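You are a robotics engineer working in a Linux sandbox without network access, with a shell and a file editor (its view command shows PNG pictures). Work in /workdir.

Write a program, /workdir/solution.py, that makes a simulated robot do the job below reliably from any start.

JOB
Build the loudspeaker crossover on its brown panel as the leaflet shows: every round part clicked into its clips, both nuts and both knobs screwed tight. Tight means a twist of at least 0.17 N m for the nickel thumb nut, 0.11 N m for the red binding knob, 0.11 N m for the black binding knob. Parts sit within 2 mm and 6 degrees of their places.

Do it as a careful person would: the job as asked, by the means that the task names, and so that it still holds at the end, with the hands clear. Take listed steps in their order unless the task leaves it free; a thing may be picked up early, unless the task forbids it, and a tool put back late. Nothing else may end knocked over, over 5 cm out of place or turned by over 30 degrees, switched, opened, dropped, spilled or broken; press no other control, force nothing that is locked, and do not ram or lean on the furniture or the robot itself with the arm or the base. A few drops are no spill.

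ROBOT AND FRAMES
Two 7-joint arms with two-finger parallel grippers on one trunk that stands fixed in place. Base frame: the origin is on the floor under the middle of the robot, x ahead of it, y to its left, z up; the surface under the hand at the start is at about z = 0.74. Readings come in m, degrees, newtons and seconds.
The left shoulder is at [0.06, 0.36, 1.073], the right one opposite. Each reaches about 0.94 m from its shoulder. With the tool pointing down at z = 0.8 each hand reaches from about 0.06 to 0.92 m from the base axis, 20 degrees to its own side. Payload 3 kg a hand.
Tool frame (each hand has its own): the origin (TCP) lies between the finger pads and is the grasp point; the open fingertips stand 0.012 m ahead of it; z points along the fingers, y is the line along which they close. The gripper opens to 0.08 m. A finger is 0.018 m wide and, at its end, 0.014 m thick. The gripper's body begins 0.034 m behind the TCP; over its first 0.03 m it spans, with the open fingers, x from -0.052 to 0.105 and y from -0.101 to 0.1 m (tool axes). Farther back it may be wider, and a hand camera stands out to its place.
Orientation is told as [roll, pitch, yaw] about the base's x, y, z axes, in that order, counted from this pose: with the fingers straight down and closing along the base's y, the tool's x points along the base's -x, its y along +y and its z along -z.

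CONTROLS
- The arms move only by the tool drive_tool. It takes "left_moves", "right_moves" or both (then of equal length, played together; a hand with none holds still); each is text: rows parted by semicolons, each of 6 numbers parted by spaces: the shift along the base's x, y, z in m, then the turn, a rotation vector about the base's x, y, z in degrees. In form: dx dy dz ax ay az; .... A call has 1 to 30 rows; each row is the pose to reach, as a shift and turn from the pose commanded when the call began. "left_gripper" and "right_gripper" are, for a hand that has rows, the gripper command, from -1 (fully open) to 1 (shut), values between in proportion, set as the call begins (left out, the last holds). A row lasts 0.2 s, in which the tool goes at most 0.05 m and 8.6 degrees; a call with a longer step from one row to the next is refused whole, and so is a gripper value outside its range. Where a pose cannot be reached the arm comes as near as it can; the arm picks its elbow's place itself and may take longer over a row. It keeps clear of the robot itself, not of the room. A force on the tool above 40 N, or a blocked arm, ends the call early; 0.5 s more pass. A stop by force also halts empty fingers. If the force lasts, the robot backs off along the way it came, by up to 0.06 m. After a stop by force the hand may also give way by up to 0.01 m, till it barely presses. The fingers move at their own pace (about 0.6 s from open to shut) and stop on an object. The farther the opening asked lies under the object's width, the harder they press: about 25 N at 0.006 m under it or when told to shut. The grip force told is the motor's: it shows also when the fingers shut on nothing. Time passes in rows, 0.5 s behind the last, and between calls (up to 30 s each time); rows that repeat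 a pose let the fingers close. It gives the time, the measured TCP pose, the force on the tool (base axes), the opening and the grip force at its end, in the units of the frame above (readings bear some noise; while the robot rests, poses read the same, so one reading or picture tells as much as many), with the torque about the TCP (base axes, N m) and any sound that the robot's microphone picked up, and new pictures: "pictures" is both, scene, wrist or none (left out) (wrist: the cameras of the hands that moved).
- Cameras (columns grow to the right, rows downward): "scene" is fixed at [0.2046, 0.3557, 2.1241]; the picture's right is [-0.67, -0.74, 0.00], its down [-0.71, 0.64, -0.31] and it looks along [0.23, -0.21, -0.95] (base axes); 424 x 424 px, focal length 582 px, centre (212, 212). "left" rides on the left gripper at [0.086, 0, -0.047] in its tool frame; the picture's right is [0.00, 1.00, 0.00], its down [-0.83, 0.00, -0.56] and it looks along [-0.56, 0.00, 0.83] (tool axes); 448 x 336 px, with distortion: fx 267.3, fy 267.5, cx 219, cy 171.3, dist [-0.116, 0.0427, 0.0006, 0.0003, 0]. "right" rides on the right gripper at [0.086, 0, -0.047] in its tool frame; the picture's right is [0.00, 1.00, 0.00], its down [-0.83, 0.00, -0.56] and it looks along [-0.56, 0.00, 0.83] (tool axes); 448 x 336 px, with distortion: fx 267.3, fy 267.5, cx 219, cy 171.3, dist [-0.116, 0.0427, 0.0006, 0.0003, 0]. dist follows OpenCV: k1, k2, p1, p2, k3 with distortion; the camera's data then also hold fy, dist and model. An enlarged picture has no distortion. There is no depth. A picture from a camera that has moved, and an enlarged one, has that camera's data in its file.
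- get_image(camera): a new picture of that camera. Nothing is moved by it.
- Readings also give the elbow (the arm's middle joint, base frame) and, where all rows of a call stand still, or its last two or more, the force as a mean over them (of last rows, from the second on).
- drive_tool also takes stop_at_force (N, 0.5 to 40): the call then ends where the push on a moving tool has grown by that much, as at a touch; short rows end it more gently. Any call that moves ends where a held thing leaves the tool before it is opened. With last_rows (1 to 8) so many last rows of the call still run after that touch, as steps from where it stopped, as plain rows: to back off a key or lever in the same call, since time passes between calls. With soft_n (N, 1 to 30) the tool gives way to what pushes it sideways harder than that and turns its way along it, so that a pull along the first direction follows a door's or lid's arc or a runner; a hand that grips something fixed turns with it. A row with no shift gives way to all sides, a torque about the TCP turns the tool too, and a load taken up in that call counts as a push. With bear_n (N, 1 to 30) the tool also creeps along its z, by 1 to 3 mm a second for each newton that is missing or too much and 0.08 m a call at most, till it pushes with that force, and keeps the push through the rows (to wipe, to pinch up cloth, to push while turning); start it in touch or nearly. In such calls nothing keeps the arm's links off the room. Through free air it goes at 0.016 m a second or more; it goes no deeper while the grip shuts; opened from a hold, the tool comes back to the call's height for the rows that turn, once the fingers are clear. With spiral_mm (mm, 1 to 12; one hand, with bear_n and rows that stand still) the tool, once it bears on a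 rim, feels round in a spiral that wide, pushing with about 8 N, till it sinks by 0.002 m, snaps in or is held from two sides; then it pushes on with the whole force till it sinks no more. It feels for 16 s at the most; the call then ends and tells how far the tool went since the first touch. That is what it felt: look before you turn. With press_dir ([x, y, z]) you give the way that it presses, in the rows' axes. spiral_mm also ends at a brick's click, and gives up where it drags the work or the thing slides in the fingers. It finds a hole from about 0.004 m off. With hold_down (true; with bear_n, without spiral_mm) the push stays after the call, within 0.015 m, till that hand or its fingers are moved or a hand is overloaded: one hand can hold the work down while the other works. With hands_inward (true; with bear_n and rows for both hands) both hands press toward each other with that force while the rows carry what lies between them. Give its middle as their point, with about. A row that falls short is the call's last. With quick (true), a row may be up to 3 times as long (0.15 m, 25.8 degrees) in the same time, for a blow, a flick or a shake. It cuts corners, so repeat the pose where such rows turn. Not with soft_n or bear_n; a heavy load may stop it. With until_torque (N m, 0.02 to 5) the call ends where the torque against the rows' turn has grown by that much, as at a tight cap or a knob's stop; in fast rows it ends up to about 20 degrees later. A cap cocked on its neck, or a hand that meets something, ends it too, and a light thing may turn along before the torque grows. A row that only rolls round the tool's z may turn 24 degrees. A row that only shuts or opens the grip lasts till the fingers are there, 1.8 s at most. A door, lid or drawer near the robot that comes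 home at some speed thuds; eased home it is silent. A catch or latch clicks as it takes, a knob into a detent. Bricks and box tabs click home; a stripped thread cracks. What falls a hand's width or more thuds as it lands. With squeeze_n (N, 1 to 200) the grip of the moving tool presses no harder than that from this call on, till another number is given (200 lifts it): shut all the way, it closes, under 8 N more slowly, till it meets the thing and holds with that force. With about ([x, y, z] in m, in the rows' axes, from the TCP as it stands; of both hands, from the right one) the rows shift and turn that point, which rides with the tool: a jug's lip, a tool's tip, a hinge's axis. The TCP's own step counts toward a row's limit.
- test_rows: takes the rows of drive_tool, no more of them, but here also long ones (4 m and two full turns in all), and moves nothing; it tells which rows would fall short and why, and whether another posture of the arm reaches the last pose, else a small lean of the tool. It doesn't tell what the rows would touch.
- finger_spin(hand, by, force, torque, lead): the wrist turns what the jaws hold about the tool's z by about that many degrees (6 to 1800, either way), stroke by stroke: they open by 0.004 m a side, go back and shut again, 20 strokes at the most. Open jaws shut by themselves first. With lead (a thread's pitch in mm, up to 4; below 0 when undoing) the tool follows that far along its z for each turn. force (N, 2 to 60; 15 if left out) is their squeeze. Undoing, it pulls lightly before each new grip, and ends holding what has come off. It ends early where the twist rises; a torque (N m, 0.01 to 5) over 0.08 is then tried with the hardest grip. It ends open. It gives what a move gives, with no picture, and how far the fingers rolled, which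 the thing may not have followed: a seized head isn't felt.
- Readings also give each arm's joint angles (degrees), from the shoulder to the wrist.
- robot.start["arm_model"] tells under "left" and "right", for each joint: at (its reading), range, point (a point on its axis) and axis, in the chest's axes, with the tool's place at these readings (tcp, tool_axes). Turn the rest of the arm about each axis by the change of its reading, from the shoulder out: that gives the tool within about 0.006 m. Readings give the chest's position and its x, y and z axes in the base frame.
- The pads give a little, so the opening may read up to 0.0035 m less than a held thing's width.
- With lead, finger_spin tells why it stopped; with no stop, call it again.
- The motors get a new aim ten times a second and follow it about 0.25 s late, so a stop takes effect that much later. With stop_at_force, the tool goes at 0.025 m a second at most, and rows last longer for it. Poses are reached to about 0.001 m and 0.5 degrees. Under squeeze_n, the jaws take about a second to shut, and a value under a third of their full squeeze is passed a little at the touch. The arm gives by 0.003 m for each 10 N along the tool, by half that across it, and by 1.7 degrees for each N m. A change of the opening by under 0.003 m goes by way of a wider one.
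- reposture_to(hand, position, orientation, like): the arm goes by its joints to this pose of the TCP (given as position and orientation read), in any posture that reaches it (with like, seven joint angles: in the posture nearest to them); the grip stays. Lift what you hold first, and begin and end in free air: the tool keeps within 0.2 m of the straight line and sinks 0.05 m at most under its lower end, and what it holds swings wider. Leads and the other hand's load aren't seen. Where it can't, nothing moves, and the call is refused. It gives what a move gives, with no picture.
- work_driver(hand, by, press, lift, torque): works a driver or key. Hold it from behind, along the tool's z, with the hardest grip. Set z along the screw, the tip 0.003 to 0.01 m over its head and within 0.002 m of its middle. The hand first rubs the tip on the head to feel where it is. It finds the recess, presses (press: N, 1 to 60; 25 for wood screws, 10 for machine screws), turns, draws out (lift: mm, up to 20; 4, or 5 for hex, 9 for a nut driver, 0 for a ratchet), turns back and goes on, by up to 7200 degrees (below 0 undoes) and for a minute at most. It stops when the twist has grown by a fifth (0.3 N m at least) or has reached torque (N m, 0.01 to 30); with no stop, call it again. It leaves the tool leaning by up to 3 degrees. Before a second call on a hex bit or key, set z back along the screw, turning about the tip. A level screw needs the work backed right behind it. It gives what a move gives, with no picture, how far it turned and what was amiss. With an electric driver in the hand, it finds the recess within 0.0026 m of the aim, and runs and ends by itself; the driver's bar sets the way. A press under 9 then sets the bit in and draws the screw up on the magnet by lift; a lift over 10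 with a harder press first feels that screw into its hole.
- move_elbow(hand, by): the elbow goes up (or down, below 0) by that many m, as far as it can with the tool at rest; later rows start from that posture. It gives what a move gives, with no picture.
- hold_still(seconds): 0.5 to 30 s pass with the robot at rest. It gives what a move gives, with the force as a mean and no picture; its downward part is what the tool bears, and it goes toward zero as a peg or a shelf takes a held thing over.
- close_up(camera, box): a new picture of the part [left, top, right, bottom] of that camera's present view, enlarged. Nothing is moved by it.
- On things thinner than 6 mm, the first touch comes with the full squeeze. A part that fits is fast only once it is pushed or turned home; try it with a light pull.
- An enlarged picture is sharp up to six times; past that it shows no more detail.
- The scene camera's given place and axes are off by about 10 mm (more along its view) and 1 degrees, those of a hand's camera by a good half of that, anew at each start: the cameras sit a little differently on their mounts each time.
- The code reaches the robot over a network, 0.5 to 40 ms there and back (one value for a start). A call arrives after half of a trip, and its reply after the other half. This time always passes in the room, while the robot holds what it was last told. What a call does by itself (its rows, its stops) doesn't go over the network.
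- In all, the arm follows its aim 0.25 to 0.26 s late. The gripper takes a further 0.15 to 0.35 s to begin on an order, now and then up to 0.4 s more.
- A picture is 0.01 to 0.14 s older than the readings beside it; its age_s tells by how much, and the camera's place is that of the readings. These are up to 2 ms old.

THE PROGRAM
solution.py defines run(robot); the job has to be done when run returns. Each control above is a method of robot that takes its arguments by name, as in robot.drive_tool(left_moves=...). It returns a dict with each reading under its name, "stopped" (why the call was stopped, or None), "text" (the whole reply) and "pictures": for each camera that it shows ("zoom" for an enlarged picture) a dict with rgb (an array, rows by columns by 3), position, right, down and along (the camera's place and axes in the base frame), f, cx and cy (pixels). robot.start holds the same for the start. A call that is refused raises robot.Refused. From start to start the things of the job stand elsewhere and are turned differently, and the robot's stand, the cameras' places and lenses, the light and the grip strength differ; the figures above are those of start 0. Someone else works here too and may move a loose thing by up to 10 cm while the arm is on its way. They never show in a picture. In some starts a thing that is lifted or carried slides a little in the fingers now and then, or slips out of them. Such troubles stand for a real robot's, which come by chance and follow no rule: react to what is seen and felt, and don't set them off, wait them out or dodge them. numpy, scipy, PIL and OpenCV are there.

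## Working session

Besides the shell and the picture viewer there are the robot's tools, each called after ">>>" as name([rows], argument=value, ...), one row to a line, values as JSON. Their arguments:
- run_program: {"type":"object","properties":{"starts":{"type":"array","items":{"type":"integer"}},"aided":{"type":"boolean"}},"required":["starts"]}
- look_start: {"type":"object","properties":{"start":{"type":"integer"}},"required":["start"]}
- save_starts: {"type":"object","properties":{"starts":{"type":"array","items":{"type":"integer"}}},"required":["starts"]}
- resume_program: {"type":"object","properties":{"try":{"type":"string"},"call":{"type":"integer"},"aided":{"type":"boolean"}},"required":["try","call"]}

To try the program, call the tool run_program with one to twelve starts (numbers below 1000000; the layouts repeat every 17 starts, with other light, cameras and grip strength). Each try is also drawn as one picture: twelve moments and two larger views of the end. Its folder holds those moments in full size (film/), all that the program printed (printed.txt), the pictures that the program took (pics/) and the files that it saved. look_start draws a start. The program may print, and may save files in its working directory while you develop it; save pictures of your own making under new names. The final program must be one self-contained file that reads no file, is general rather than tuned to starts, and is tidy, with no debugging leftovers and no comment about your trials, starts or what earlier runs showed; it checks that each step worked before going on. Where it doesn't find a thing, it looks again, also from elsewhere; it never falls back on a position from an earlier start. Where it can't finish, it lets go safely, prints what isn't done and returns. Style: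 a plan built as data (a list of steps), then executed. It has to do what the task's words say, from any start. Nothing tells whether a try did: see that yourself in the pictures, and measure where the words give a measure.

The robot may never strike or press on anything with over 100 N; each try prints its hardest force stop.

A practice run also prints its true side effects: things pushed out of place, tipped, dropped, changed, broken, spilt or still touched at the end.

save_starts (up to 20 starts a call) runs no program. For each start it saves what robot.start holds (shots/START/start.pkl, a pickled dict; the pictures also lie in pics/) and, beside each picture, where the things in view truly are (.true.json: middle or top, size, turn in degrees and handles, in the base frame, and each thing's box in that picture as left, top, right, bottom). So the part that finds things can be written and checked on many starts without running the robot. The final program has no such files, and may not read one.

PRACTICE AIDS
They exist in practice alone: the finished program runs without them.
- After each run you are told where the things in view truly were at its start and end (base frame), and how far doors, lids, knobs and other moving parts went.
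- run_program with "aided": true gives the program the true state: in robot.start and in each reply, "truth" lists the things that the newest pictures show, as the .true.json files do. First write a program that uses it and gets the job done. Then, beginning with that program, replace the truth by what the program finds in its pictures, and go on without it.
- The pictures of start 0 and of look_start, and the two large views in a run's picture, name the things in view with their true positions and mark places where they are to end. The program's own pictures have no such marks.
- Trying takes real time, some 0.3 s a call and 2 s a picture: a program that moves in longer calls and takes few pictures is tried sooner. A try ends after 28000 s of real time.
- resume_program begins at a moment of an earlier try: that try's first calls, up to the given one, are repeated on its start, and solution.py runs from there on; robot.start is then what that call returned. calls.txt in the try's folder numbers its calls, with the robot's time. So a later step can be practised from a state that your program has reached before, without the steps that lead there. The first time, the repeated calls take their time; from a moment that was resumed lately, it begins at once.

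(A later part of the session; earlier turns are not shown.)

```bash
cd /workdir; cat src/c_parts.py; ls runs/035_start106/*map.pkl | tail -12; cat dev/data.py | head -40; cat dev/t24.py
```

```text
# ---------------------------------------------------------------- the parts and their looks

# Colours as (brightness, red less green, blue less green) on the scale of log_colour, and how far each may stray.
COLOURS = {
    'metal': ((0.0, -0.08, 0.06), (0.5, 0.17, 0.12)),
    'nickel': ((0.15, -0.02, 0.0), (0.45, 0.07, 0.07)),
    'knurl': ((0.15, -0.02, 0.0), (0.45, 0.07, 0.07)),
    'white': ((0.3, 0.0, -0.02), (0.3, 0.06, 0.06)),
    'cream': ((0.3, 0.01, -0.075), (0.3, 0.05, 0.04)),
    'grey': ((-0.4, -0.05, 0.08), (0.24, 0.06, 0.06)),
    'black': ((-1.1, -0.08, 0.1), (0.35, 0.15, 0.1)),
    'green': ((-0.5, -0.47, -0.28), (0.35, 0.15, 0.11)),
    'blue': ((-0.4, -0.45, 0.52), (0.35, 0.15, 0.1)),
    'red': ((-0.6, 0.98, 0.02), (0.35, 0.25, 0.13)),
    'yellow': ((-0.16, 0.15, -1.05), (0.35, 0.07, 0.22)),
    'copper': ((-0.55, 0.47, -0.44), (0.45, 0.17, 0.17)),
    'brass': ((-0.3, 0.22, -0.75), (0.35, 0.12, 0.2)),
    'hole': ((-1.2, 0.0, 0.0), (0.9, 2.0, 2.0)),
}
METAL = np.float32(COLOURS['metal'])


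class Kind:
    """A turned part of a length along its axis and a width across it, in mm. Its outline runs from the middle of its
    foot to that of its top: corners (radius, height from the middle), each with the colour of the face that follows.
    Bite is how far the fingertips should reach past the middle of its waist."""

    def __init__(self, name, colour, length, width, bite, outline):
        self.name, self.colour, self.bite = name, colour, bite * MM
        self.length, self.radius, self.rod = length * MM, width / 2 * MM, length > 2 * width
        corners = np.array([corner[:2] for corner in outline], np.float32)
        self.corners, self.colours = corners, [corner[2] for corner in outline]
        self.sided = not np.allclose(corners, corners[::-1] * [1, -1])
        self.waist = corners[corners[:, 0] > width / 2 - 0.8][[0, -1]]
        spans = np.diff(corners, axis=0)
        lengths = np.linalg.norm(spans, axis=1)
        normals = spans[:, ::-1] * [1, -1] / lengths[:, None]
        rims, flanks, faces = [], [], []
        for i, (r, h) in enumerate(corners[1:-1]):
            count = int(np.clip(3 * r, 12, 44))
            for t in np.arange(0.5, count) * 2 * np.pi / count:
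                rims.append([*revolved(r, h, t), -math.sin(t), math.cos(t), 0, *revolved(*normals[i], t),
                             *revolved(*normals[i + 1], t), 2 * np.pi * r / count])
        for i in np.flatnonzero(lengths > 1.7):
            count = math.ceil(lengths[i] / 3)
            steps = corners[i] + np.arange(0.5, count)[:, None] / count * spans[i]
            if normals[i, 0] > 0.9:
                sides = np.linspace(-1, 1, 8 if outline[i][2] == 'knurl' else 2)
                flanks += [[r, h, side, lengths[i] / count] for r, h in steps for side in sides]
            mean, stray = COLOURS[outline[i][2]]
            for k, (r, h) in enumerate(steps[::2]):
                around = int(np.clip(1.2 * r, 4, 12))
                area = r * lengths[i] / around / len(steps[::2])
                weight = area / math.sqrt(stray[0] * stray[1])
                faces += [[*revolved(r, h, t), *revolved(*normals[i], t), *mean, *stray, weight]
                          for t in (np.arange(around) + 0.38 * k) * 2 * np.pi / around]
        self.rims, self.flanks, self.faces = map(np.float32, (rims, flanks, faces))


def revolved(radius, height, angle):
    return radius * math.cos(angle), radius * math.sin(angle), height


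def mirrored(half):
    """The outline of a part that is the same either way up, from its lower half."""
    return half + [(r, -h, half[max(i - 1, 0)][2]) for i, (r, h, _) in reversed(list(enumerate(half)))]


def rod(name, colour, length, width):
    r, h = width / 2 - 0.12, length / 2 - 0.15
    return Kind(name, colour, length, width, 9.5,
                mirrored([(0, -h, 'metal'), (r, -h, 'metal'), (r - 0.05, 7 - h, colour)]))


def ring(name, colour, length, width, bite):
    r, h = width / 2 - 0.35, length / 2 - 0.1
    return Kind(name, colour, length, width, bite, mirrored([(0, -h, 'hole'), (3.3, -h, colour), (r, -h, colour)]))


def air_coil(name, length, width):
    r, h = width / 2, length / 2 - 0.2
    return Kind(name, 'cream', length, width, 7,
                mirrored([(0, -h, 'hole'), (3.5, -h, 'cream'), (r, -h, 'cream'), (r - 1, 1.2 - h, 'copper')]))


def knob(name, colour):
    return Kind(name, colour, 18, 18, 4,
                [(0, -8.7, 'hole'), (3.5, -8.7, colour), (8.85, -8.5, colour), (8.85, 5.5, colour),
                 (7.65, 8.7, colour), (3.5, 8.8, 'brass'), (1.75, 8.8, 'hole'), (0, 8.8, None)])


FUSE = rod('white speaker fuse', 'white', 46, 14)
RESISTOR = rod('green power resistor', 'green', 52, 14)
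BLUE_CAPACITOR = rod('blue film capacitor', 'blue', 46, 16)
RED_CAPACITOR = rod('red tweeter capacitor', 'red', 50, 20)
IRON_COIL = rod('iron-cored coil', 'copper', 58, 24)
YELLOW_CAPACITOR = rod('yellow film capacitor', 'yellow', 56, 26)
BLACK_COLLAR = ring('black post collar', 'black', 8, 20, 2.4)
RED_COLLAR = ring('red post collar', 'red', 8, 20, 2.4)
BLACK_KNOB = knob('black binding knob', 'black')
RED_KNOB = knob('red binding knob', 'red')
LARGE_COIL = air_coil('large air coil', 26, 56)
SMALL_COIL = air_coil('small air coil', 20, 42)
DISC = ring('clamp disc', 'grey', 5, 32, 4)
NUT = Kind('nickel thumb nut', 'nickel', 15, 24, 7,
           [(0, -7.4, 'hole'), (3.6, -7.4, 'nickel'), (5.8, -7.3, 'nickel'), (5.9, -1.3, 'nickel'),
            (11.9, -1.2, 'knurl'), (11.35, 7.35, 'nickel'), (3.6, 7.5, 'hole'), (0, 7.5, None)])


@dataclass(eq=False)
class Part:
    kind: Kind
    centre: np.ndarray
    axis: np.ndarray
    match: float = 0.0

    def waist(self):
        return self.centre + self.kind.waist[:, 1].mean() * MM * self.axis

    def out_of(self, place, axes):
        """This part, given in a frame with that place and those axes, in the base frame."""
        return Part(self.kind, place + axes @ self.centre, axes @ self.axis, self.match)

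    def into(self, place, axes):
        return Part(self.kind, axes.T @ (self.centre - place), axes.T @ self.axis, self.match)


def surface(part, spacing=1.0):
    """Points all over a part."""
    corners = part.kind.corners
    along = np.r_[0, np.cumsum(np.linalg.norm(np.diff(corners, axis=0), axis=1))]
    r, h = (np.interp(np.r_[np.arange(0, along[-1], spacing), along], along, corners[:, k]) for k in (0, 1))
    angles = np.arange(0, 2 * np.pi, spacing * MM / part.kind.radius)
    circle = np.c_[np.cos(angles), np.sin(angles)] @ np.linalg.svd(part.axis[None])[2][1:]
    return part.centre + (r[:, None, None] * circle + h[:, None, None] * part.axis).reshape(-1, 3) * MM


def covered(view, parts):
    """The pixels of a view that show these parts."""
    mask = np.zeros(view.size[::-1], np.uint8)
    for part in parts:
        pixels = view.pixel(surface(part, 3.0))
        if view.shows(pixels).any() and np.abs(pixels).max() < 1e4:
            cv2.fillConvexPoly(mask, cv2.convexHull(np.int32(pixels.round())), 1)
    return mask


class Sight:
    """An undistorted view made ready for matching: its colours against the camera's white, and its edges."""

    def __init__(self, view, white, valid=None):
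        self.view = view
        smooth = cv2.GaussianBlur(view.rgb.astype(np.float32), (0, 0), 0.9)
        self.colour = log_colour(smooth) - np.float32(white)
        across, down = (cv2.Sobel(np.sqrt(smooth + 20), cv2.CV_32F, *order) / 8 for order in ((1, 0), (0, 1)))
        twice = np.dstack([(across ** 2 - down ** 2).sum(2), 2 * (across * down).sum(2)])
        strength = np.sqrt(np.linalg.norm(twice, axis=2)) + 1e-6
        angle = np.arctan2(twice[..., 1], twice[..., 0]) / 2
        self.valid = np.ones(strength.shape, bool) if valid is None else valid
        grain = np.percentile(strength[self.valid], 35) + 0.01
        crest = cv2.Canny(*((strength * 1000 * f(angle)).clip(-3e4, 3e4).astype(np.int16) for f in (np.cos, np.sin)),
                          2000 * grain, 2000 * grain, L2gradient=True) > 0
        weight = np.clip((strength / grain - 2) / 4, 0, 1) * (crest & self.valid)
        self.edges = (twice * (weight / strength ** 2)[..., None]).astype(np.float32)
        self.blurred, self.trust = {}, np.ones(strength.shape, np.float32)

    def hide(self, parts):
        """From now on, what these parts cover in the picture counts for little."""
        self.trust[:] = 1 - 0.9 * covered(self.view, parts)

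    def packed(self):
        """This sight in half the memory; only the pieces that near cuts from it are then fit for matching."""
        self.colour, self.edges, self.trust = (np.float16(image) for image in (self.colour, self.edges, self.trust))
        return self

    def near(self, point, radius):
        """The piece of this sight that shows what lies within radius of a point."""
        half = self.view.focal[0] * radius / ((point - self.view.place) @ self.view.axes[:, 2])
        low, high = (np.int32(self.view.pixel(point) + k * half).clip(0, self.view.size) for k in (-1, 1))
        piece, window = copy.copy(self), np.s_[low[1]:high[1], low[0]:high[0]]
        piece.view = copy.copy(self.view)
        piece.view.centre, piece.view.size = self.view.centre - low, high - low
        piece.colour, piece.edges, piece.trust = (image[window].astype(np.float32)
                                                  for image in (self.colour, self.edges, self.trust))
        piece.blurred = {}
        return piece

    def edge_map(self, blur):
        """Edges spread over about blur pixels, as vectors at twice the angle of their normals."""
        blur = 1.5 ** max(0, round(math.log(blur, 1.5)))
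        if blur not in self.blurred:
            self.blurred[blur] = cv2.GaussianBlur(self.edges, (0, 0), blur) * np.float32(2.5 * blur)
        return self.blurred[blur]


def in_view(kind, centres, axes, sight, blur):
    """How well the edges and the colours of a view, each from 0 to 1, fit the part at each of many poses."""
    view = sight.view
    middle, along = np.float32((centres - view.place) @ view.axes / MM), np.float32(axes @ view.axes)
    rise = -(middle * along).sum(1, keepdims=True)
    toward = -middle - rise * along + np.float32(1e-3)
    out = np.linalg.norm(toward, axis=1, keepdims=True)
    frame = np.stack([toward / out, np.cross(along, toward / out), along], 2)
    up = np.float32(view.axes[2]) @ frame

    def seen(x, y, z):
        clear = np.ones((len(out), x.shape[-1]), bool)
        for radius, height in kind.waist:
            t = (height - z) / (rise - z + np.float32(1e-4))
            clear &= (t < 1e-3) | ((x + t * (out - x)) ** 2 + (y - t * y) ** 2 > (radius - 0.3) ** 2)
        return clear

    def facing(points, normals):
        return out * normals[:, 0] + rise * normals[:, 2] - (points * normals).sum(1)

    def sample(image, q):
        """The image's values at points in the camera's axes, and a weight that is small for those not shown."""
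        x, y = (q[:, k] / q[:, 2] * np.float32(view.focal[k]) + np.float32(view.centre[k]) for k in (0, 1))
        trust = cv2.remap(sight.trust, x, y, cv2.INTER_NEAREST, borderValue=0.3)
        return cv2.remap(image, x, y, cv2.INTER_LINEAR), trust

    rims, flanks, faces = kind.rims, kind.flanks, kind.faces
    cos = np.minimum(flanks[:, 0] / out, 1)
    sin = flanks[:, 2] * np.sqrt(1 - cos ** 2)
    flank = np.stack([flanks[:, 0] * np.sqrt(1 - sin ** 2), flanks[:, 0] * sin, flanks[:, 1] + 0 * sin], 1)
    shown = np.maximum(facing(rims[:, :3], rims[:, 6:9]), facing(rims[:, :3], rims[:, 9:12])) > 0
    lit = (np.abs(flanks[:, 2]) == 1) | ((up[:, :2, None] * flank[:, :2]).sum(1) > 0.5 * flanks[:, 0])
    weight = np.hstack([(shown & seen(*rims[:, :3].T)) * rims[:, 12],
                        ((cos < 1) & lit & seen(*flank.swapaxes(0, 1))) * flanks[:, 3]])
    q = np.concatenate([frame @ rims[:, :3].T, frame @ flank], 2) + middle[..., None]
    run = np.concatenate([frame @ rims[:, 3:6].T, np.repeat(along[..., None], len(flanks), 2)], 2)
    u, v = (run[:, k] - q[:, k] / q[:, 2] * run[:, 2] for k in (0, 1))
    size = u * u + v * v + np.float32(1e-6)
    edges, within = sample(sight.edge_map(blur * view.focal[0] / np.median(middle[:, 2])), q)
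    cos, sin = (v * v - u * u) / size, -2 * u * v / size
    agree = np.clip(edges[..., 0] * cos + edges[..., 1] * sin, 0, 1)
    weight *= np.sqrt(size) * within

    def all_round(w):
        """A sum of weights that is small where they lie on lines of one direction only."""
        return np.sqrt(np.maximum(w.sum(1) ** 2 - (w * cos).sum(1) ** 2 - (w * sin).sum(1) ** 2, 0))

    outline = all_round(agree * weight) / (all_round(weight) + 1e-6)

    colours, within = sample(sight.colour, frame @ faces[:, :3].T + middle[..., None])
    weight = np.maximum(facing(faces[:, :3], faces[:, 3:6]), 0) * seen(*faces[:, :3].T) * faces[:, 12] * within
    off = (colours - faces[:, 6:9]) / faces[:, 9:12]
    if kind.colour == 'nickel':
        mirrors_ground = up @ faces[:, 3:6].T < 0.5
        off = np.where(mirrors_ground[..., None], np.minimum(np.abs(off), np.abs(colours - METAL[0]) / METAL[1]), off)
    alike = 1 / (1 + np.einsum('ijk,ijk->ij', off, off) ** 2 / 9)
    return outline, (alike * weight).sum(1) / (weight.sum(1) + 1e-6)


def likeness(kind, centres, axes, sights, blur):
    """The mean fit over the views; blur is the slack of the edges in mm."""
    fits = [in_view(kind, centres, axes, sight, blur) for sight in sights]
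    return np.mean([0.65 * outline + 0.35 * colour for outline, colour in fits], 0)


def end_pattern(part, sight):
    """How well the rings on the end of a part that faces the camera agree with the view, from -1 to 1."""
    kind, toward = part.kind, unit(sight.view.place - part.centre) @ part.axis
    points, colours = [], []
    for (r, h), (next_r, next_h), colour in zip(kind.corners, kind.corners[1:], kind.colours):
        if min(h * np.sign(toward), next_h * np.sign(toward)) > kind.length / MM / 2 - 0.6:
            for radius in np.arange(min(r, next_r) + 0.5, max(r, next_r) - 0.4, 0.7):
                points += [revolved(radius, h, t) for t in np.arange(0, 2 * np.pi, 0.8 / radius)]
            colours += [COLOURS[colour][0]] * (len(points) - len(colours))
    frame = np.vstack([np.linalg.svd(part.axis[None])[2][1:], part.axis])
    pixels = np.float32(sight.view.pixel(part.centre + np.array(points) @ frame * MM))
    shown = cv2.remap(sight.colour, pixels[None], None, cv2.INTER_LINEAR, borderMode=cv2.BORDER_REPLICATE)[0]
    return abs(toward) * unit((shown - shown.mean(0)).ravel()) @ unit((colours - np.mean(colours, 0)).ravel())


def refine(part, sights, shift, tilt, finest=0.25, penalty=None, frame=np.eye(3), count=140):
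    """The pose near the part's that fits the views best. Shift (mm) and tilt (degrees) say how far to search, in one
    number or in one for each axis of the frame."""
    chance = np.random.default_rng(0)
    lever = max(part.kind.radius, part.kind.length / 2) / MM
    sideways = np.linalg.svd(part.axis[None])[2][1:]

    def poses(states):
        axes = part.axis + states[:, 3:] @ sideways / lever
        return part.centre + states[:, :3] * MM, axes / np.linalg.norm(axes, axis=1, keepdims=True)

    def score(states, blur):
        centres, axes = poses(states)
        return likeness(part.kind, centres, axes, sights, blur) - (penalty(centres, axes) if penalty else 0)

    ways = block_diag(frame * shift, sideways @ np.cross(frame.T, part.axis).T * np.radians(tilt) * lever)
    best, mean, spread = np.zeros(5), np.zeros(5), ways @ ways.T
    for _ in range(24):
        width, ways = np.linalg.eigh(spread)
        width = np.sqrt(np.abs(width))
        states = np.vstack([best, mean + chance.normal(size=(count, 5)) @ (ways * width).T])
        order = np.argsort(-score(states, max(finest, 0.5 * width[3])))[:count // 8]
        best, away = states[order[0]], states[order] - mean
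        mean, spread = mean + away.mean(0), 0.25 * spread + 0.75 * away.T @ away / len(away)
        if width[-1] < 0.6 * finest:
            break
    centres, axes = poses(mean[None])
    return Part(part.kind, centres[0], axes[0], float(score(mean[None], max(0.5, 1.5 * finest))[0]))
runs/035_start106/k2829_map.pkl
runs/035_start106/k2947_map.pkl
runs/035_start106/k3061_map.pkl
runs/035_start106/k3181_map.pkl
runs/035_start106/k3295_map.pkl
runs/035_start106/k3412_map.pkl
runs/035_start106/k3526_map.pkl
runs/035_start106/k3644_map.pkl
runs/035_start106/k3757_map.pkl
runs/035_start106/k3875_map.pkl
runs/035_start106/k3988_map.pkl
runs/035_start106/k4109_map.pkl
import pickle, glob, sys, cv2, numpy as np
sys.path.insert(0,'/workdir/dev')
from sheet import sheet
np.set_printoptions(suppress=True,linewidth=200,precision=4)
import importlib.util, types
def src():
    m=types.ModuleType('S'); sys.modules['S']=m
    code=''.join(open(f).read() for f in sorted(glob.glob('/workdir/src/[a-y]_*.py')))
    open('/tmp/S_src.py','w').write(code)
    exec(compile(code,'/tmp/S_src.py','exec'),m.__dict__); return m
S=src(); S.log=S.trace=lambda *a:None
def path(s): return sorted(glob.glob('/workdir/runs/0[01][019]_start%d/data.pkl'%s))[-1]
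class D:
    def __init__(d,s):
        d.s=s; raw=pickle.load(open(path(s),'rb')); d.log=raw['log']; d.truth=raw['truth']; d.cal=raw['cal']
    def view(d,i):
        tag,cam,p=d.log[i]; p=dict(p); p['rgb']=cv2.imdecode(p['rgb'],1); v=S.View(p,d.cal[cam][1]); v.tag=tag; v.cam=cam; v.whole='dist' in p and np.any(p['dist']); return v
    def views(d,f): return [d.view(i) for i,(t,c,p) in enumerate(d.log) if f(t,c)]
    def P(d):
        for k,t in d.truth.items():
            if 'panel' in k[0]: return np.r_[t['centre'][:2],.754]
        return np.r_[np.round((d.cal['left'][0][:2]+d.cal['right'][0][:2])/2,2),.754]
    def off(d,cam): return d.cal[cam][0][:3]-d.P()
KIND={st.kind.name:st.kind for st in S.PLAN}
TABLE=None
def white(d,cam):
    vs=[v for v in d.views(lambda t,c: t in('survey0',) and c==cam) if v.whole]
    c=S.log_colour(vs[0].rgb[20:180,80:370]).reshape(-1,3)
    return np.median(c,0)-np.array([0,-.37,.24])
def truth_part(d,t,cam):
    k=KIND[t['name']]; y=np.radians(t['yaw'])
    return S.Part(k,np.array(t['centre'])+d.off(cam),np.array([np.cos(y),np.sin(y),0]) if k.rod else S.UP.copy())
def draw(rgb,view,part,col=(255,0,255),scale=1):
    k=part.kind; a=part.axis; eye=view.place-part.centre; e1=S.unit(eye-(eye@a)*a+1e-9); e2=np.cross(a,e1); F=np.c_[e1,e2,a]; e=eye@F/.001
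    r=k.rims; vis=np.maximum(((e-r[:,:3])*r[:,6:9]).sum(1),((e-r[:,:3])*r[:,9:12]).sum(1))>0
    f=k.flanks; c=np.minimum(f[:,0]/e[0],1); P=np.vstack([r[vis,:3],np.c_[f[:,0]*c,f[:,0]*f[:,2]*np.sqrt(1-c*c),f[:,1]]])
    for p in (view.pixel(part.centre+P@F.T*.001)+.5)*scale-.5: cv2.circle(rgb,tuple(np.rint(p*16).astype(int).tolist()),14,col,-1,cv2.LINE_AA,4)
def crop(view,parts,size=300,r=None,marks=True):
    p=parts[0]; r=r or 1.25*np.hypot(p.kind.radius,p.kind.length/2); c=view.pixel(p.centre); h=view.focal[0]*r/((p.centre-view.place)@view.axes[:,2]); s=size/2/h
    im=cv2.warpAffine(view.rgb,np.array([[s,0,size/2-.5-s*c[0]],[0,s,size/2-.5-s*c[1]]]),(size,size),flags=cv2.INTER_CUBIC)
import sys; sys.path.insert(0,'/workdir/dev')
from sv import *
# t24.py MAP.pkl x y : height map round a point
def table_of(f):
    r,sights=kviews(f); P=r['P']; parts=[S.Part(KIND[n],c,a,m) for n,c,a,m in r['parts']]
    T=S.Table(P,sights); T.level(P,parts); return P,T,parts
def picture(T,P,parts,x,y,R=.12,k=5):
    H=T.with_parts(T.with_panel(P),parts); im=cv2.applyColorMap(np.uint8(np.clip((H-.74)/.06,0,1)*255),cv2.COLORMAP_VIRIDIS)[...,::-1].copy()
    im[T.doubt]=im[T.doubt]//2+np.uint8([120,0,0])
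    i,j=T.cells(np.array([x,y])); n=int(R/T.STEP); w=np.s_[max(i-n,0):i+n,max(j-n,0):j+n]
    a=cv2.resize(im[w][::-1,::-1],None,fx=k,fy=k,interpolation=cv2.INTER_NEAREST)
    b=np.uint8(np.dstack([T.bare,T.tray,T.seen])*[200,200,120]); b=cv2.resize(b[w][::-1,::-1],None,fx=k,fy=k,interpolation=cv2.INTER_NEAREST)
    sg=min(T.sights,key=lambda s:np.linalg.norm(s.view.on_plane(s.view.sight(s.view.size/2),.74)[0][:2]-[x,y]))
    c,_=sg.view.top_view(T.xy[w][0,0]-T.STEP*.4,np.array(a.shape[:2]),T.STEP/k,.74)
    return np.hstack([a,b,c[::-1,::-1]])
if __name__=='__main__':
    P,T,parts=table_of(glob.glob('/workdir/runs/'+sys.argv[1])[0]); print(P)
    cv2.imwrite('/workdir/v/a.png',picture(T,P,parts,float(sys.argv[2]),float(sys.argv[3]))[...,::-1])
```

```bash
cd /workdir; ls; wc -l src/*.py; cat dev/build.sh; cat src/f_bench.py
```

```text
__pycache__
dev
pics
runs
shots
solution.py
src
start0
v
   324 src/a_head.py
   291 src/b_arm.py
   305 src/c_parts.py
    57 src/c_plan.py
   334 src/d_table.py
   189 src/e_room.py
   638 src/f_bench.py
  2138 total
#!/bin/bash
# dev/build.sh [final] : builds solution.py; the dev build keeps the #DEV lines and adds dev/spy.py
cd /workdir
if [ "$1" = final ]; then cat src/[a-y]_*.py | grep -v '#DEV$' > solution.py; else cat src/[a-y]_*.py dev/spy.py "$@" > solution.py; fi
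python3 -m py_compile solution.py && wc -l solution.py


# ---------------------------------------------------------------- the work

class Bench:
    """What the robot knows of the work, and the ways in which it looks at it and handles it. Held is the part in the
    working hand, in its tool frame; pegs are where the discs first stood; tried are the grasps of the present step."""

    def __init__(self, robot):
        self.sounds = []
        self.arms = [Arm(robot, side, self.sounds) for side in ('left', 'right')]
        self.panel = self.table = self.held = None
        self.loose, self.pegs, self.phantoms, self.done, self.tried = [], [], [], [], []
        self.chance, self.offsets = np.random.default_rng(0), itertools.cycle((0.02, -0.06, 0.05, -0.02))

    def to_do(self):
        return [step for step in PLAN if step not in self.done]

    def fitted(self):
        return [step.seated(self.panel) for step in self.done]

    def room(self, without=None):
        parts = [part for part in self.loose + self.fitted() if part is not without]
        return Room(self.table, self.table.with_parts(self.table.with_panel(self.panel), parts))

    def carried(self):
        return self.held.out_of(self.arm.place, self.arm.axes)

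    def holds(self):
        """Whether the fingers stand as far apart as the held part is wide."""
        kind, end_on = self.held.kind, abs(self.held.axis[1]) > 0.7
        least, most = (kind.length, math.hypot(kind.length, 2 * kind.radius)) if end_on else (2 * kind.radius,) * 2
        return least - 0.0045 < self.arm.width < most + 0.002

    # ------------------------------------------------------------ getting about

    def cross(self, place, axes, opening=None, land=True):
        """Takes the working hand to a pose: straight if the way is free, else over what is in the way, and then down
        if it is to land. Where it comes down near things, it goes slowly and stops at a touch."""
        arm, top, guard = self.arm, -np.inf, {}
        far = np.linalg.norm(np.r_[place - arm.place, turn_between(arm.axes, axes) * MM]) > 0.08
        brisk = far and self.held is None
        if self.table:
            room, poses = self.room(), arm.way(place, axes, 0.004, 3)
            points = np.vstack([BODY, fingers(arm.width), fingers(opening or arm.width)] +
                               ([surface(self.held, 4.0)] if self.held else []))
            lack = room.sunk(room.highest, poses[:, :3], np.array([leaning(pose) for pose in poses]), points).max(1)
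            guard = {'stop_at_force': 8} if lack[-1] > -0.025 else {}
            lack += 0.025 if brisk else 0.015 if far else 0.008
            top = (poses[:, 2] + lack).max() if lack.max() > 0 else top
        if top > arm.place[2]:
            arm.move(np.r_[arm.place[:2], top])
        arm.move(np.r_[place[:2], max(top, place[2])], axes, brisk, opening=opening, **({} if far else guard))
        if land and top > place[2]:
            arm.move(place, axes, **guard)

    def travel(self, place, axes, opening=None):
        """As cross, and sees to it that the arm comes down to its work with its elbow up and its shoulder unwound."""
        arm, low = self.arm, place[2] < SURVEY_Z - 0.05
        for _ in range(2):
            if low and (abs(arm.joints[2]) > 90 or arm.joints[1] < 0 and arm.place[2] > SURVEY_Z - 0.05):
                self.unwind()
            self.cross(place, axes, opening)
            if not low or abs(arm.joints[2]) < 90:
                break
        if low and abs(arm.joints[2]) > 45:
            arm.raise_elbow()

    def carry(self, place, axes):
        """As travel, with a part in the hand. One that rolls is carried pointing ahead, so that it does not roll off
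        the table's near edge should it fall."""
        arm, (ahead, left, _) = self.arm, axes @ self.held.axis
        stops = np.array([0.75 * arm.place + 0.25 * place, place])
        ways = np.array([turn(UP, half - math.degrees(math.atan2(left, ahead))) @ axes for half in (0, 180)])
        wrist = arm.wrist_turn(place, ways)
        costs = np.abs(wrist - arm.joints[6]) + np.abs(wrist - arm.wrist_turn(place, axes))
        costs = costs / 90 + sum(arm.strain(np.array([stop, stop]), ways) for stop in stops)
        log('carry', costs, wrist, arm.joints[6], arm.wrist_turn(place, axes))  #DEV
        if self.held.kind.rod and costs.min() < BARRED:
            for stop in stops:
                self.cross(stop, ways[costs.argmin()], land=False)
        self.travel(place, axes)

    def unwind(self):
        arm = self.arm
        high = np.array([min(arm.place[0], READY[0]), arm.place[1], max(arm.place[2], READY[2])])
        if np.linalg.norm(high - arm.place) > 0.01:
            self.cross(high, arm.axes)
        before = arm.joints  #DEV
        arm.unwind()
        log('unwind', before, arm.joints, arm.place)  #DEV

    def park(self):
        self.cross(PARKED * np.array([1, self.arm.outward, 1]), TOOL_DOWN)

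    def use(self, arm):
        if arm is not self.arm:
            self.park()
            self.arm = arm

    # ------------------------------------------------------------ finding things

    def spot_panel(self):
        """The panel's rough place, from high above; the best guess if it shows plainly from nowhere."""
        finds = []
        for ahead, outward in ((0.42, 0.08), (0.5, 0.2), (0.4, -0.05), (0.35, 0.3)):
            self.travel(np.array([ahead, outward * self.arm.outward, 1.05]), TOOL_DOWN)
            finds.append(spot_panel(self.arm.picture()))
            log('spot', round(finds[-1][0], 2), finds[-1][1])  #DEV
            if finds[-1][0] > LEAST:
                break
        match, panel, _ = max(finds, key=lambda find: find[0])
        if match < FAINT:
            raise Trouble('the panel is not to be seen')
        return panel

    def get_bearings(self):
        """Finds the panel, calibrates each camera on it, and maps the table."""
        self.arm, sights = self.arms[1], []
        for arm in self.arms:
            for attempt in range(4):
                try:
                    self.use(arm)
                    self.panel = calibrate(arm, self.spot_panel() if attempt or self.panel is None else self.panel)
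                    sights += self.overlook(self.panel, SURVEY_VIEWS)
                    break
                except MISHAPS as error:
                    print('Trying again: %s.' % error)
                    log('TROUBLE', error, '' if isinstance(error, Trouble) else traceback.format_exc())  #DEV
            else:
                raise Trouble('the %s arm cannot get its bearings' % arm.side)
        self.map_table(sights)
        self.pegs = [part for part in self.loose if part.kind is DISC]

    def overlook(self, middle, stations):
        """Wide views from stations round a place."""
        arm, sights = self.arm, []
        for ahead, outward, yaw in stations:
            if np.abs(arm.joints[[0, 2]]).max() > 120:
                self.unwind()
            axes = attitude(yaw=yaw)
            place = [min(middle[0] + ahead, self.panel[0] + 0.235), middle[1] + arm.outward * outward, SURVEY_Z]
            self.travel(arm.within_reach(np.array(place), axes), axes)
            sights.append(arm.sight())
        return sights

    def map_table(self, sights):
        self.table = Table(self.panel, sights)
        wanted = Counter(step.kind for step in self.to_do())
        self.loose = self.table.find_parts(self.panel, wanted, self.fitted(), self.phantoms, self.loose)
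        self.table.level(self.panel, self.loose + self.fitted())
        log('found', len(self.loose), 'of', sum(wanted.values()), [(p.kind.name[:9], round(p.match, 2)) for p in self.loose if p.match < 0.62])  #DEV
        keep('map', self, sights)  #DEV
        self.table.take([])

    def survey(self):
        """Looks over the whole table anew, each time from somewhat other places."""
        sights, middle = [], self.panel[:2] + [next(self.offsets), self.chance.uniform(-0.02, 0.02)]
        for arm in sorted(self.arms, key=lambda arm: arm is not self.arm):
            self.use(arm)
            sights += self.overlook(middle, SURVEY_VIEWS)
        self.map_table(sights)

    def search_near(self, kind, place):
        """Looks for one part round the place where it last was."""
        self.table.take(self.overlook(place, SEARCH_VIEWS))
        finds = self.table.find_parts(self.panel, {kind: 1}, self.loose + self.fitted(), self.phantoms)
        log('search', kind.name, place, finds and (finds[0].centre, finds[0].axis, finds[0].match))  #DEV
        self.loose += [part for part in finds if np.linalg.norm(part.centre - place) < 0.25]

    def read_print(self, yaws=(0,)):
        tiles, covers = self.arm.tiles(), self.fitted() + ([self.carried()] if self.held else [])
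        panel, count = follow_panel(tiles, self.panel, self.arm.mount, covers, yaws)
        log('track', round(count), ((panel - self.panel) * 1000).round(1), true_panel(panel))  #DEV
        return panel, count

    def track_panel(self):
        """Takes the panel's place anew from the print near the hand; tells whether it was seen about where it was."""
        panel, count = self.read_print()
        steady = count >= 25 and np.linalg.norm((panel - self.panel)[:2]) + 0.1 * abs(panel[3] - self.panel[3]) < 0.0025
        self.panel = panel if steady else self.panel
        return steady

    def find_panel(self):
        """Finds the panel again from farther off."""
        for anew in (False, True):
            self.panel = self.spot_panel() if anew else self.panel
            self.travel(self.arm.facing(self.panel[:3], 0.2, TOOL_DOWN), TOOL_DOWN)
            panel, count = self.read_print((0, -1.5, 1.5, -3, 3, -5, 5))
            if count >= 60:
                self.panel = panel
                return
        raise Trouble('the print on the panel is not to be seen')

    def look_at(self, part, pose):
        """The part as two close views show it; the hand ends just short of a pose in which it would hold it."""
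        arm, sights = self.arm, []
        size = math.hypot(part.kind.radius, part.kind.length / 2)
        room, near = self.room(part), pose.back(0.03 + max(part.kind.length / 2 * abs(part.axis[2]), part.kind.radius))
        sides = near - 0.025 * pose.axes[:, 2] + np.outer([-0.045, 0.045], pose.axes[:, 1])
        axes = np.array([pose.axes] * 2)
        costs = room.crowding(sides, axes, np.full(2, pose.opening)) + arm.strain(sides, axes)
        aside = sides[(costs + np.linalg.norm(sides - arm.place, axis=1)).argmin()]
        aside[2] += max(room.sunk(room.highest, aside[None], axes[:1], BODY).max() + 0.01, 0)
        for place in (arm.within_reach(aside, pose.axes), near):
            self.travel(place, pose.axes, pose.opening)
            sights.append(Sight(arm.zoom_on(part.centre, size + 0.02), arm.white))
            eye = sights[-1].view.place
            sights[-1].hide([other for other in self.loose + self.fitted() if not overlap(part, other) and
                             np.linalg.norm(other.centre - eye) < np.linalg.norm(part.centre - eye) - 0.005])
        found = close_fit(part, sights, self.table.resting(part.kind))
        log('look', part.kind.name, round(found.match, 2), 'moved', ((found.centre - part.centre) * 1000).round(1), found.axis.round(2), true_error(found))  #DEV
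        keep('look', found, sights)  #DEV
        return found

    def check_hold(self):
        """Sees how the part lies between the fingers now."""
        arm, kind = self.arm, self.held.kind
        if not self.holds():
            raise Trouble('the %s has slipped in the fingers' % kind.name)
        sights = [Sight(arm.zoom(IN_HAND_BOX), arm.white)]
        expected, tilt = self.carried(), np.array((0.6, 0.2, 1) if abs(self.held.axis[1]) > 0.7 else (0.2, 1, 0.2))

        def penalty(centres, axes):
            away = np.linalg.norm(centres - expected.centre, axis=1) / MM
            slant = np.degrees(np.arccos(np.clip(axes @ expected.axis, -1, 1)))
            return np.minimum(0.004 * away ** 2, 0.012 * away) + 0.003 * slant

        def finely(part):
            return refine(part, sights, (1.5, 0.4, 1.5), 5 * tilt, 0.15, penalty, arm.axes)

        found = finely(expected)
        if found.match < SURE:
            wide = refine(expected, sights, (6, 0.4, 4), np.maximum(25 * tilt ** 2, 1), 0.6, penalty, arm.axes, 400)
            found = max(found, finely(wide), key=lambda part: part.match)
        held = found.into(arm.place, arm.axes)
        log('hold', round(found.match, 2), (held.centre * 1000).round(1), 'skew', skew(kind, held.axis).round(1), 'was', (self.held.centre * 1000).round(1), 'w', arm.width, true_error(found))  #DEV
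        keep('hold', found, sights)  #DEV
        if found.match > LEAST:
            self.held = held

    # ------------------------------------------------------------ handling things

    def plan_grasp(self, part, step, near=None):
        """The best way to take a part: unlike those that were tried, and like the pose near if one is given."""
        room, seat = self.room(part), step.seated(self.panel)
        usual = [Part(part.kind, depth * UP, AHEAD if part.kind.rod else -UP) for depth in (0.006, 0.011)]
        seats = {arm: min(best_seat(room, arm, held, seat).cost for held in usual) for arm in self.arms}

        def bias(arm, places, axes):
            costs = 0.7 * (arm is not self.arm) + 0.1 * np.linalg.norm(axes - arm.axes, axis=(1, 2))
            for pose in self.tried:
                closing = axes[..., 1] @ pose.axes[:, 1]
                alike = (closing * (axes[..., 2] @ pose.axes[:, 2])) ** 12
                close = np.exp(-(np.linalg.norm(places - pose.place, axis=1) / 0.007) ** 2)
                costs += (7 + 2 * closing) * alike * close
            if near:
                costs += 3 * np.minimum(np.linalg.norm(axes - near.axes, axis=(1, 2)) + (arm is not near.arm), 1)
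            return costs

        return best_grasp(room, self.arms, part, seats, step, bias)

    def choose(self, step):
        """The loose part for a step, and a way to take it; looks for it if none is known."""
        for phantoms in (self.phantoms, []):
            if not any(part.kind is step.kind for part in self.loose):
                self.phantoms = phantoms
                self.survey()
        options = [(part, self.plan_grasp(part, step)) for part in self.loose if part.kind is step.kind]
< truncated lines 295-363 >
        rest = best_rest(self.room(), self.arms, arm, self.held, self.panel)
        log('rest', round(rest.cost, 1), rest.place, np.round(lean_and_yaw(rest.axes)[0]), np.round(lean_and_yaw(rest.axes)[1]))  #DEV
        self.carry(rest.place + (0.014 if self.holds() else 0.03) * UP, rest.axes)
        if self.holds():
            self.check_hold()
        part = self.carried()
        drop = part.centre[2] - reach_down(part.kind, part.axis) - TABLE_Z
        arm.creep(arm.place - (drop + 0.002) * UP, rest.axes, -UP, 0.008, 0.0012, 2.5)
        part = self.let_go()
        self.loose[-1] = at_rest(part, 45)
        self.tried = []

    def held_well(self, step):
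        """Whether the part lies in the fingers so that it can be fitted."""
        kind, (aside, _, _), axis = self.held.kind, self.held.centre, self.held.axis
        square = abs(skew(kind, axis)) < SQUARE[step.action] and abs(axis[1]) < 0.7
        return square and abs(aside) < (0.007 if kind.rod else 0.003)

    def started(self, step):
        """Whether the held part is already some way into its clips or on its post."""
        part, seat = self.carried(), step.seated(self.panel)
        off = part.centre - seat.centre
        return np.linalg.norm(off[:2]) < 0.003 and off[2] < step.entry() - 0.002 and abs(part.axis @ seat.axis) > 0.98

    def line_up(self, step):
        """Lifts the held part and brings it just over its clips or its post. Returns the pose at its seat, or None."""
        arm = self.arm
        self.lift()
        for first in (True, False):
            pose = best_seat(self.room(), arm, self.held, step.seated(self.panel))
            if pose.cost > 25 or not self.held_well(step):
                return None
            self.carry(pose.place + (step.entry() + 0.03) * UP, pose.axes)
            if self.track_panel() or not first:
                break
            self.find_panel()
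        if step.twist:
            arm.roll(arm.roll_left(1) - 10)
        for height in (0.005, 0.003):
            self.check_hold()
            if not self.held_well(step):
                return None
            pose = next_seat(arm, self.held, step.seated(self.panel))
            arm.settle(pose.place + (step.entry() + height) * UP, pose.axes, 0.0005 if height < 0.004 else 0.002)
        arm.tare()
        return pose

    def clip(self, _, pose):
        """Presses a round part into its clips. Tells whether it was heard to click in."""
        arm = self.arm
        for force in CLIP_FORCES:
            arm.press(pose.place - 0.006 * UP, pose.axes, force)
            if self.sounds[-1:] == ['snap']:
                break
        log('clip', ((arm.place - pose.place) * 1000).round(1), arm.force, self.sounds)  #DEV
        arm.ease()
        return self.sounds[-1:] == ['snap']

    def slip(self, step, pose):
        """Lowers a part down its post till it rests. Tells whether it was felt to go all the way."""
        arm = self.arm
        arm.press(pose.place - 0.002 * UP, pose.axes, POST_FORCE)
        log('slip', ((arm.place - pose.place) * 1000).round(1), arm.force)  #DEV
        short = arm.place[2] - pose.place[2]
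        arm.lift_off()
        log('lifted', round((arm.place[2] - pose.place[2] - short) * 1000, 1), arm.force)  #DEV
        if short > step.entry() - 0.002:
            raise Trouble('the %s missed its post' % step.kind.name)
        return self.holds() and short < 0.003

    def catch_thread(self, step, pose):
        """Presses a nut or knob on its post and turns it, till a light pull finds it fast."""
        arm = self.arm
        for _ in range(3):
            arm.press(pose.place + (THREAD - 0.003) * UP, pose.axes, POST_FORCE - 1)
            log('start', ((arm.place - pose.place) * 1000).round(1), arm.force, true_part(self.carried()))  #DEV
            if arm.place[2] - pose.place[2] > step.entry() - 0.0005:
                break
            stroke = arm.roll_left(-1)
            turned = arm.roll(-stroke, PITCH * stroke / 360, until_torque=0.1)
            log('first stroke', round(turned), bool(arm.reply['stopped']), ((arm.place - pose.place) * 1000).round(1), arm.force, true_part(self.carried()))  #DEV
            if arm.tug():
                return
            arm.roll(-turned)
        arm.shift(0.01 * UP, pace=0.003, stop_at_force=3)
        raise Trouble('the %s does not catch its thread' % step.kind.name)

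    def new_grip(self, step, squeeze):
        """Lets go of a nut or knob on its post, winds the wrist back and takes hold again. Returns the free stroke."""
        arm, kind, seat = self.arm, step.kind, step.seated(self.panel)
        arm.grip(2 * kind.radius + 0.008)
        arm.roll(arm.roll_left(1))
        place = seat.waist() + (FINGERTIP - kind.bite + PITCH) * UP
        arm.settle(place, attitude(yaw=lean_and_yaw(arm.axes)[1]), 0.0007)
        arm.grip(0, squeeze_n=squeeze)
        self.held = seat.into(arm.place, arm.axes)
        if not self.holds():
            self.let_go(2 * kind.radius + 0.008)
            raise Trouble('the %s has come off its post' % kind.name)
        return arm.roll_left(-1)

    def tighten(self, step):
        """Turns a seated nut or knob on, to twice the twist that makes it tight or till the fingers slip. Tells
        whether it stands that twist with some to spare."""
        arm = self.arm
        for degrees, margin in ((90, 2.0), (30, 1.15)):
            self.new_grip(step, HARD_SQUEEZE)
            before = arm.joints[6]  #DEV
            arm.roll(-degrees, pace=3, until_torque=margin * step.twist)
            log('tighten', margin, round(arm.joints[6] - before), bool(arm.reply['stopped']), arm.reply[arm.side + '_torque'][2], arm.reply[arm.side + '_finger_force'], true_part(step.seated(self.panel)))  #DEV
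            if arm.reply['stopped']:
                return True
        return False

    def screw(self, step, pose):
        """Sets a nut or knob on its post, runs it down stroke by stroke and tightens it. Tells that it is tight."""
        arm = self.arm
        self.catch_thread(step, pose)
        for _ in range(12):
            stroke = self.new_grip(step, SQUEEZE)
            before = arm.joints[6]  #DEV
            arm.roll(-stroke, PITCH * stroke / 360, until_torque=0.1)
            log('stroke', round(arm.joints[6] - before), bool(arm.reply['stopped']), arm.force, arm.width, arm.reply['stopped'] and true_part(step.seated(self.panel)))  #DEV
            if arm.reply['stopped'] and self.tighten(step):
                return True
        raise Trouble('the %s does not come tight' % step.kind.name)

    def inspect(self, step, pose, felt):
        """Looks whether the part that was just let go sits in its place; more strictly unless it was felt to."""
        part = self.loose[-1]
        found = self.look_at(step.seated(self.panel), pose)
        if not self.track_panel():
            self.find_panel()
        seat = step.seated(self.panel)
        off, slant = (found.centre - seat.centre) / MM, angle_between(found.axis, seat.axis)
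        slant = slant if step.kind.sided else min(slant, 180 - slant)
        log('inspect', off.round(1), round(slant, 1), felt)  #DEV
        self.loose.remove(part)
        level = np.all(np.array([off[2], slant]) < np.array(SITS[step.action]) / (1 if felt else 2.5))
        if found.match > LEAST and level and np.linalg.norm(off) < 4 or felt and FAINT < found.match < LIKELY:
            return
        self.loose.append(found if found.match > LEAST else part)
        raise Trouble('the %s does not sit in its place' % step.kind.name)

    def all_clicked(self, step):
        """Whether a click was heard for the round part of this step, if it has one, and for each that popped out."""
        return self.sounds.count('snap') >= self.sounds.count('pop') + step.kind.rod

    def press_home(self, step):
        """A round part can pop out of its catch and still lie in its place. While the sounds of this step tell of
        one, presses on them with the shut fingertips, the last fitted first."""
        arm, rods = self.arm, [other for other in reversed(self.done) if other.kind.rod]
        for force, other in itertools.product(CLIP_FORCES, rods):
            if self.all_clicked(step):
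                break
            print('A part has come unclicked; pressing on the %s.' % other.kind.name)
            pose = self.over(other, -other.kind.radius)
            self.travel(pose.place + 0.012 * UP, pose.axes, 0.0)
            arm.tare()
            arm.press(pose.place - 0.006 * UP, pose.axes, force)
            log('press home', other.kind.name, round(pose.cost, 1), ((arm.place - pose.place) * 1000).round(1), arm.force, self.sounds)  #DEV
            arm.shift(0.04 * UP, pace=0.01)
        if not self.all_clicked(step):
            print('Not sure: one of the round parts may not be clicked in.')

    def came_off(self, step):
        """Looks closely whether a fitted part has left its place; if so, it is to be fitted again."""
        seat = step.seated(self.panel)
        found = self.look_at(seat, self.over(step))
        log('came off?', found.match, (found.centre - seat.centre) * 1000)  #DEV
        gone = found.match < FAINT or found.match > LIKELY and np.linalg.norm(found.centre - seat.centre) > 0.008
        if gone:
            print('The %s has left its place.' % step.kind.name)
            self.done.remove(step)
            self.loose.append(found)
        return gone

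    def review(self):
        """Looks over the finished work, and closely at each uppermost part that does not show in its place."""
        self.table.take(self.overlook(self.panel, SEARCH_VIEWS))
        keep('review', self.fitted()[0], self.table.sights)  #DEV
        for step in [step for step in PLAN if step.action != 'slip']:
            seat = step.seated(self.panel)
            sights = self.table.sights_on(seat.centre)
            log('review', step.kind.name, len(sights), sights and round(refine(seat, sights, 1.0, 3, 0.5).match, 2))  #DEV
            if not sights or refine(seat, sights, 1.0, 3, 0.5).match < LEAST:
                self.came_off(step)

    def recover(self, step):
        """After a mishap: gets the hand empty and clear."""
        arm = self.arm
        if not self.held:
            arm.shift(-0.02 * arm.axes[:, 2], pace=0.01)
            return
        caught = self.started(step) or arm.shift(0.02 * UP, pace=0.004, stop_at_force=6)['stopped']
        arm.grip(0)
        if arm.width < 0.003:
            part, self.held = self.carried(), None
            self.search_near(part.kind, part.centre * [1, 1, 0] + TABLE_Z * UP)
        elif caught:
            self.let_go()
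        else:
            self.set_down()

    def attempt(self, step):
        """One try at a step. A part that is not held well is only set down, to be taken in a better way."""
        self.take(step)
        if self.started(step) and self.held_well(step):
            pose = next_seat(self.arm, self.held, step.seated(self.panel))
            self.arm.tare()
        else:
            pose = self.line_up(step)
        if not pose:
            self.set_down()
            return
        felt = getattr(self, step.action)(step, pose)
        self.let_go()
        if step.twist:
            self.arm.raise_elbow()
        self.inspect(step, self.over(step) if step.twist else pose, felt)
        self.done.append(step)

    def over(self, step, bite=None):
        """An easy pose of the hand at a part in its place, with the fingertips that far past the part's middle."""
        usual = Part(step.kind, (FINGERTIP - (bite or step.kind.bite)) * UP, AHEAD if step.kind.rod else -UP)
        return best_seat(self.room(), self.arm, usual, step.seated(self.panel))

    def carry_out(self, step):
        """Does one step of the plan and checks it; tries again where it goes wrong."""
        self.tried, troubles, upset = [], [], False
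        self.phantoms = [replace(peg, kind=step.kind) for peg in self.pegs if peg.kind is not step.kind]
        self.sounds.clear()
        for _ in range(ATTEMPTS):
            try:
                if upset:
                    self.recover(step)
                    beneath = [other for other in self.done if other.spot == step.spot]
                    if beneath and self.came_off(beneath[-1]):
                        return
                    if len(troubles) % 4 == 0:
                        self.survey()
                upset = False
                if step not in self.done:
                    self.attempt(step)
                if step in self.done:
                    self.press_home(step)
                    print('The %s is %s.' % (step.kind.name, OUTCOME[step.action]))
                    return
            except MISHAPS as error:
                print('Trying again: %s.' % error)
                log('TROUBLE', error, '' if isinstance(error, Trouble) else traceback.format_exc())  #DEV
                troubles, upset = troubles + [error], True
                if 'thud' in self.sounds and len(troubles) > 3 and not self.held:
                    raise Trouble('something was heard to fall, and the %s is not to be found' % step.kind.name)
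        raise troubles[-1] if troubles else Trouble('the %s cannot be taken the right way' % step.kind.name)

    def withdraw(self):
        """Sets down or lets go of what the hand may still hold, and takes it clear of the work."""
        ways_out = (lambda: self.held and self.recover(self.to_do()[0]), lambda: self.held and self.let_go(), self.park)
        for way_out in ways_out:
            try:
                way_out()
            except MISHAPS as error:
                print('While withdrawing: %s.' % error)


def at_rest(part, within=6):
    """The part set lying or standing, if it nearly is."""
    for axis in (UP, -UP, unit(part.axis * [1, 1, 0])):
        if angle_between(part.axis, axis) < within:
            sinks = reach_down(part.kind, part.axis) - reach_down(part.kind, axis) if within > 10 else 0
            return replace(part, centre=part.centre - sinks * UP, axis=axis)
    return part


def squared(held):
    """A part, in the tool frame, as the pads set it when they shut."""
    axis = held.axis if abs(held.axis[1]) > 0.7 else unit(held.axis * [1, 0, 1])
    return replace(held, centre=held.centre * [1, 0, 1], axis=axis)


def run(robot):
    robot = Spy(robot)  #DEV
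    bench, turns = Bench(robot), 2 * len(PLAN)
    try:
        bench.get_bearings()
        while bench.to_do() and turns:
            log('STEP', bench.to_do()[0].kind.name, bench.to_do()[0].spot)  #DEV
            bench.carry_out(bench.to_do()[0])
            turns -= 1
            if not bench.to_do():
                bench.review()
    except MISHAPS as error:
        print('Stopped: %s.' % error)
        log(traceback.format_exc())  #DEV
    bench.withdraw()
    left = [step.kind.name for step in bench.to_do()]
    print('Not done: %s.' % ', '.join(left) if left else 'The crossover is built.')
    report(bench)  #DEV
```

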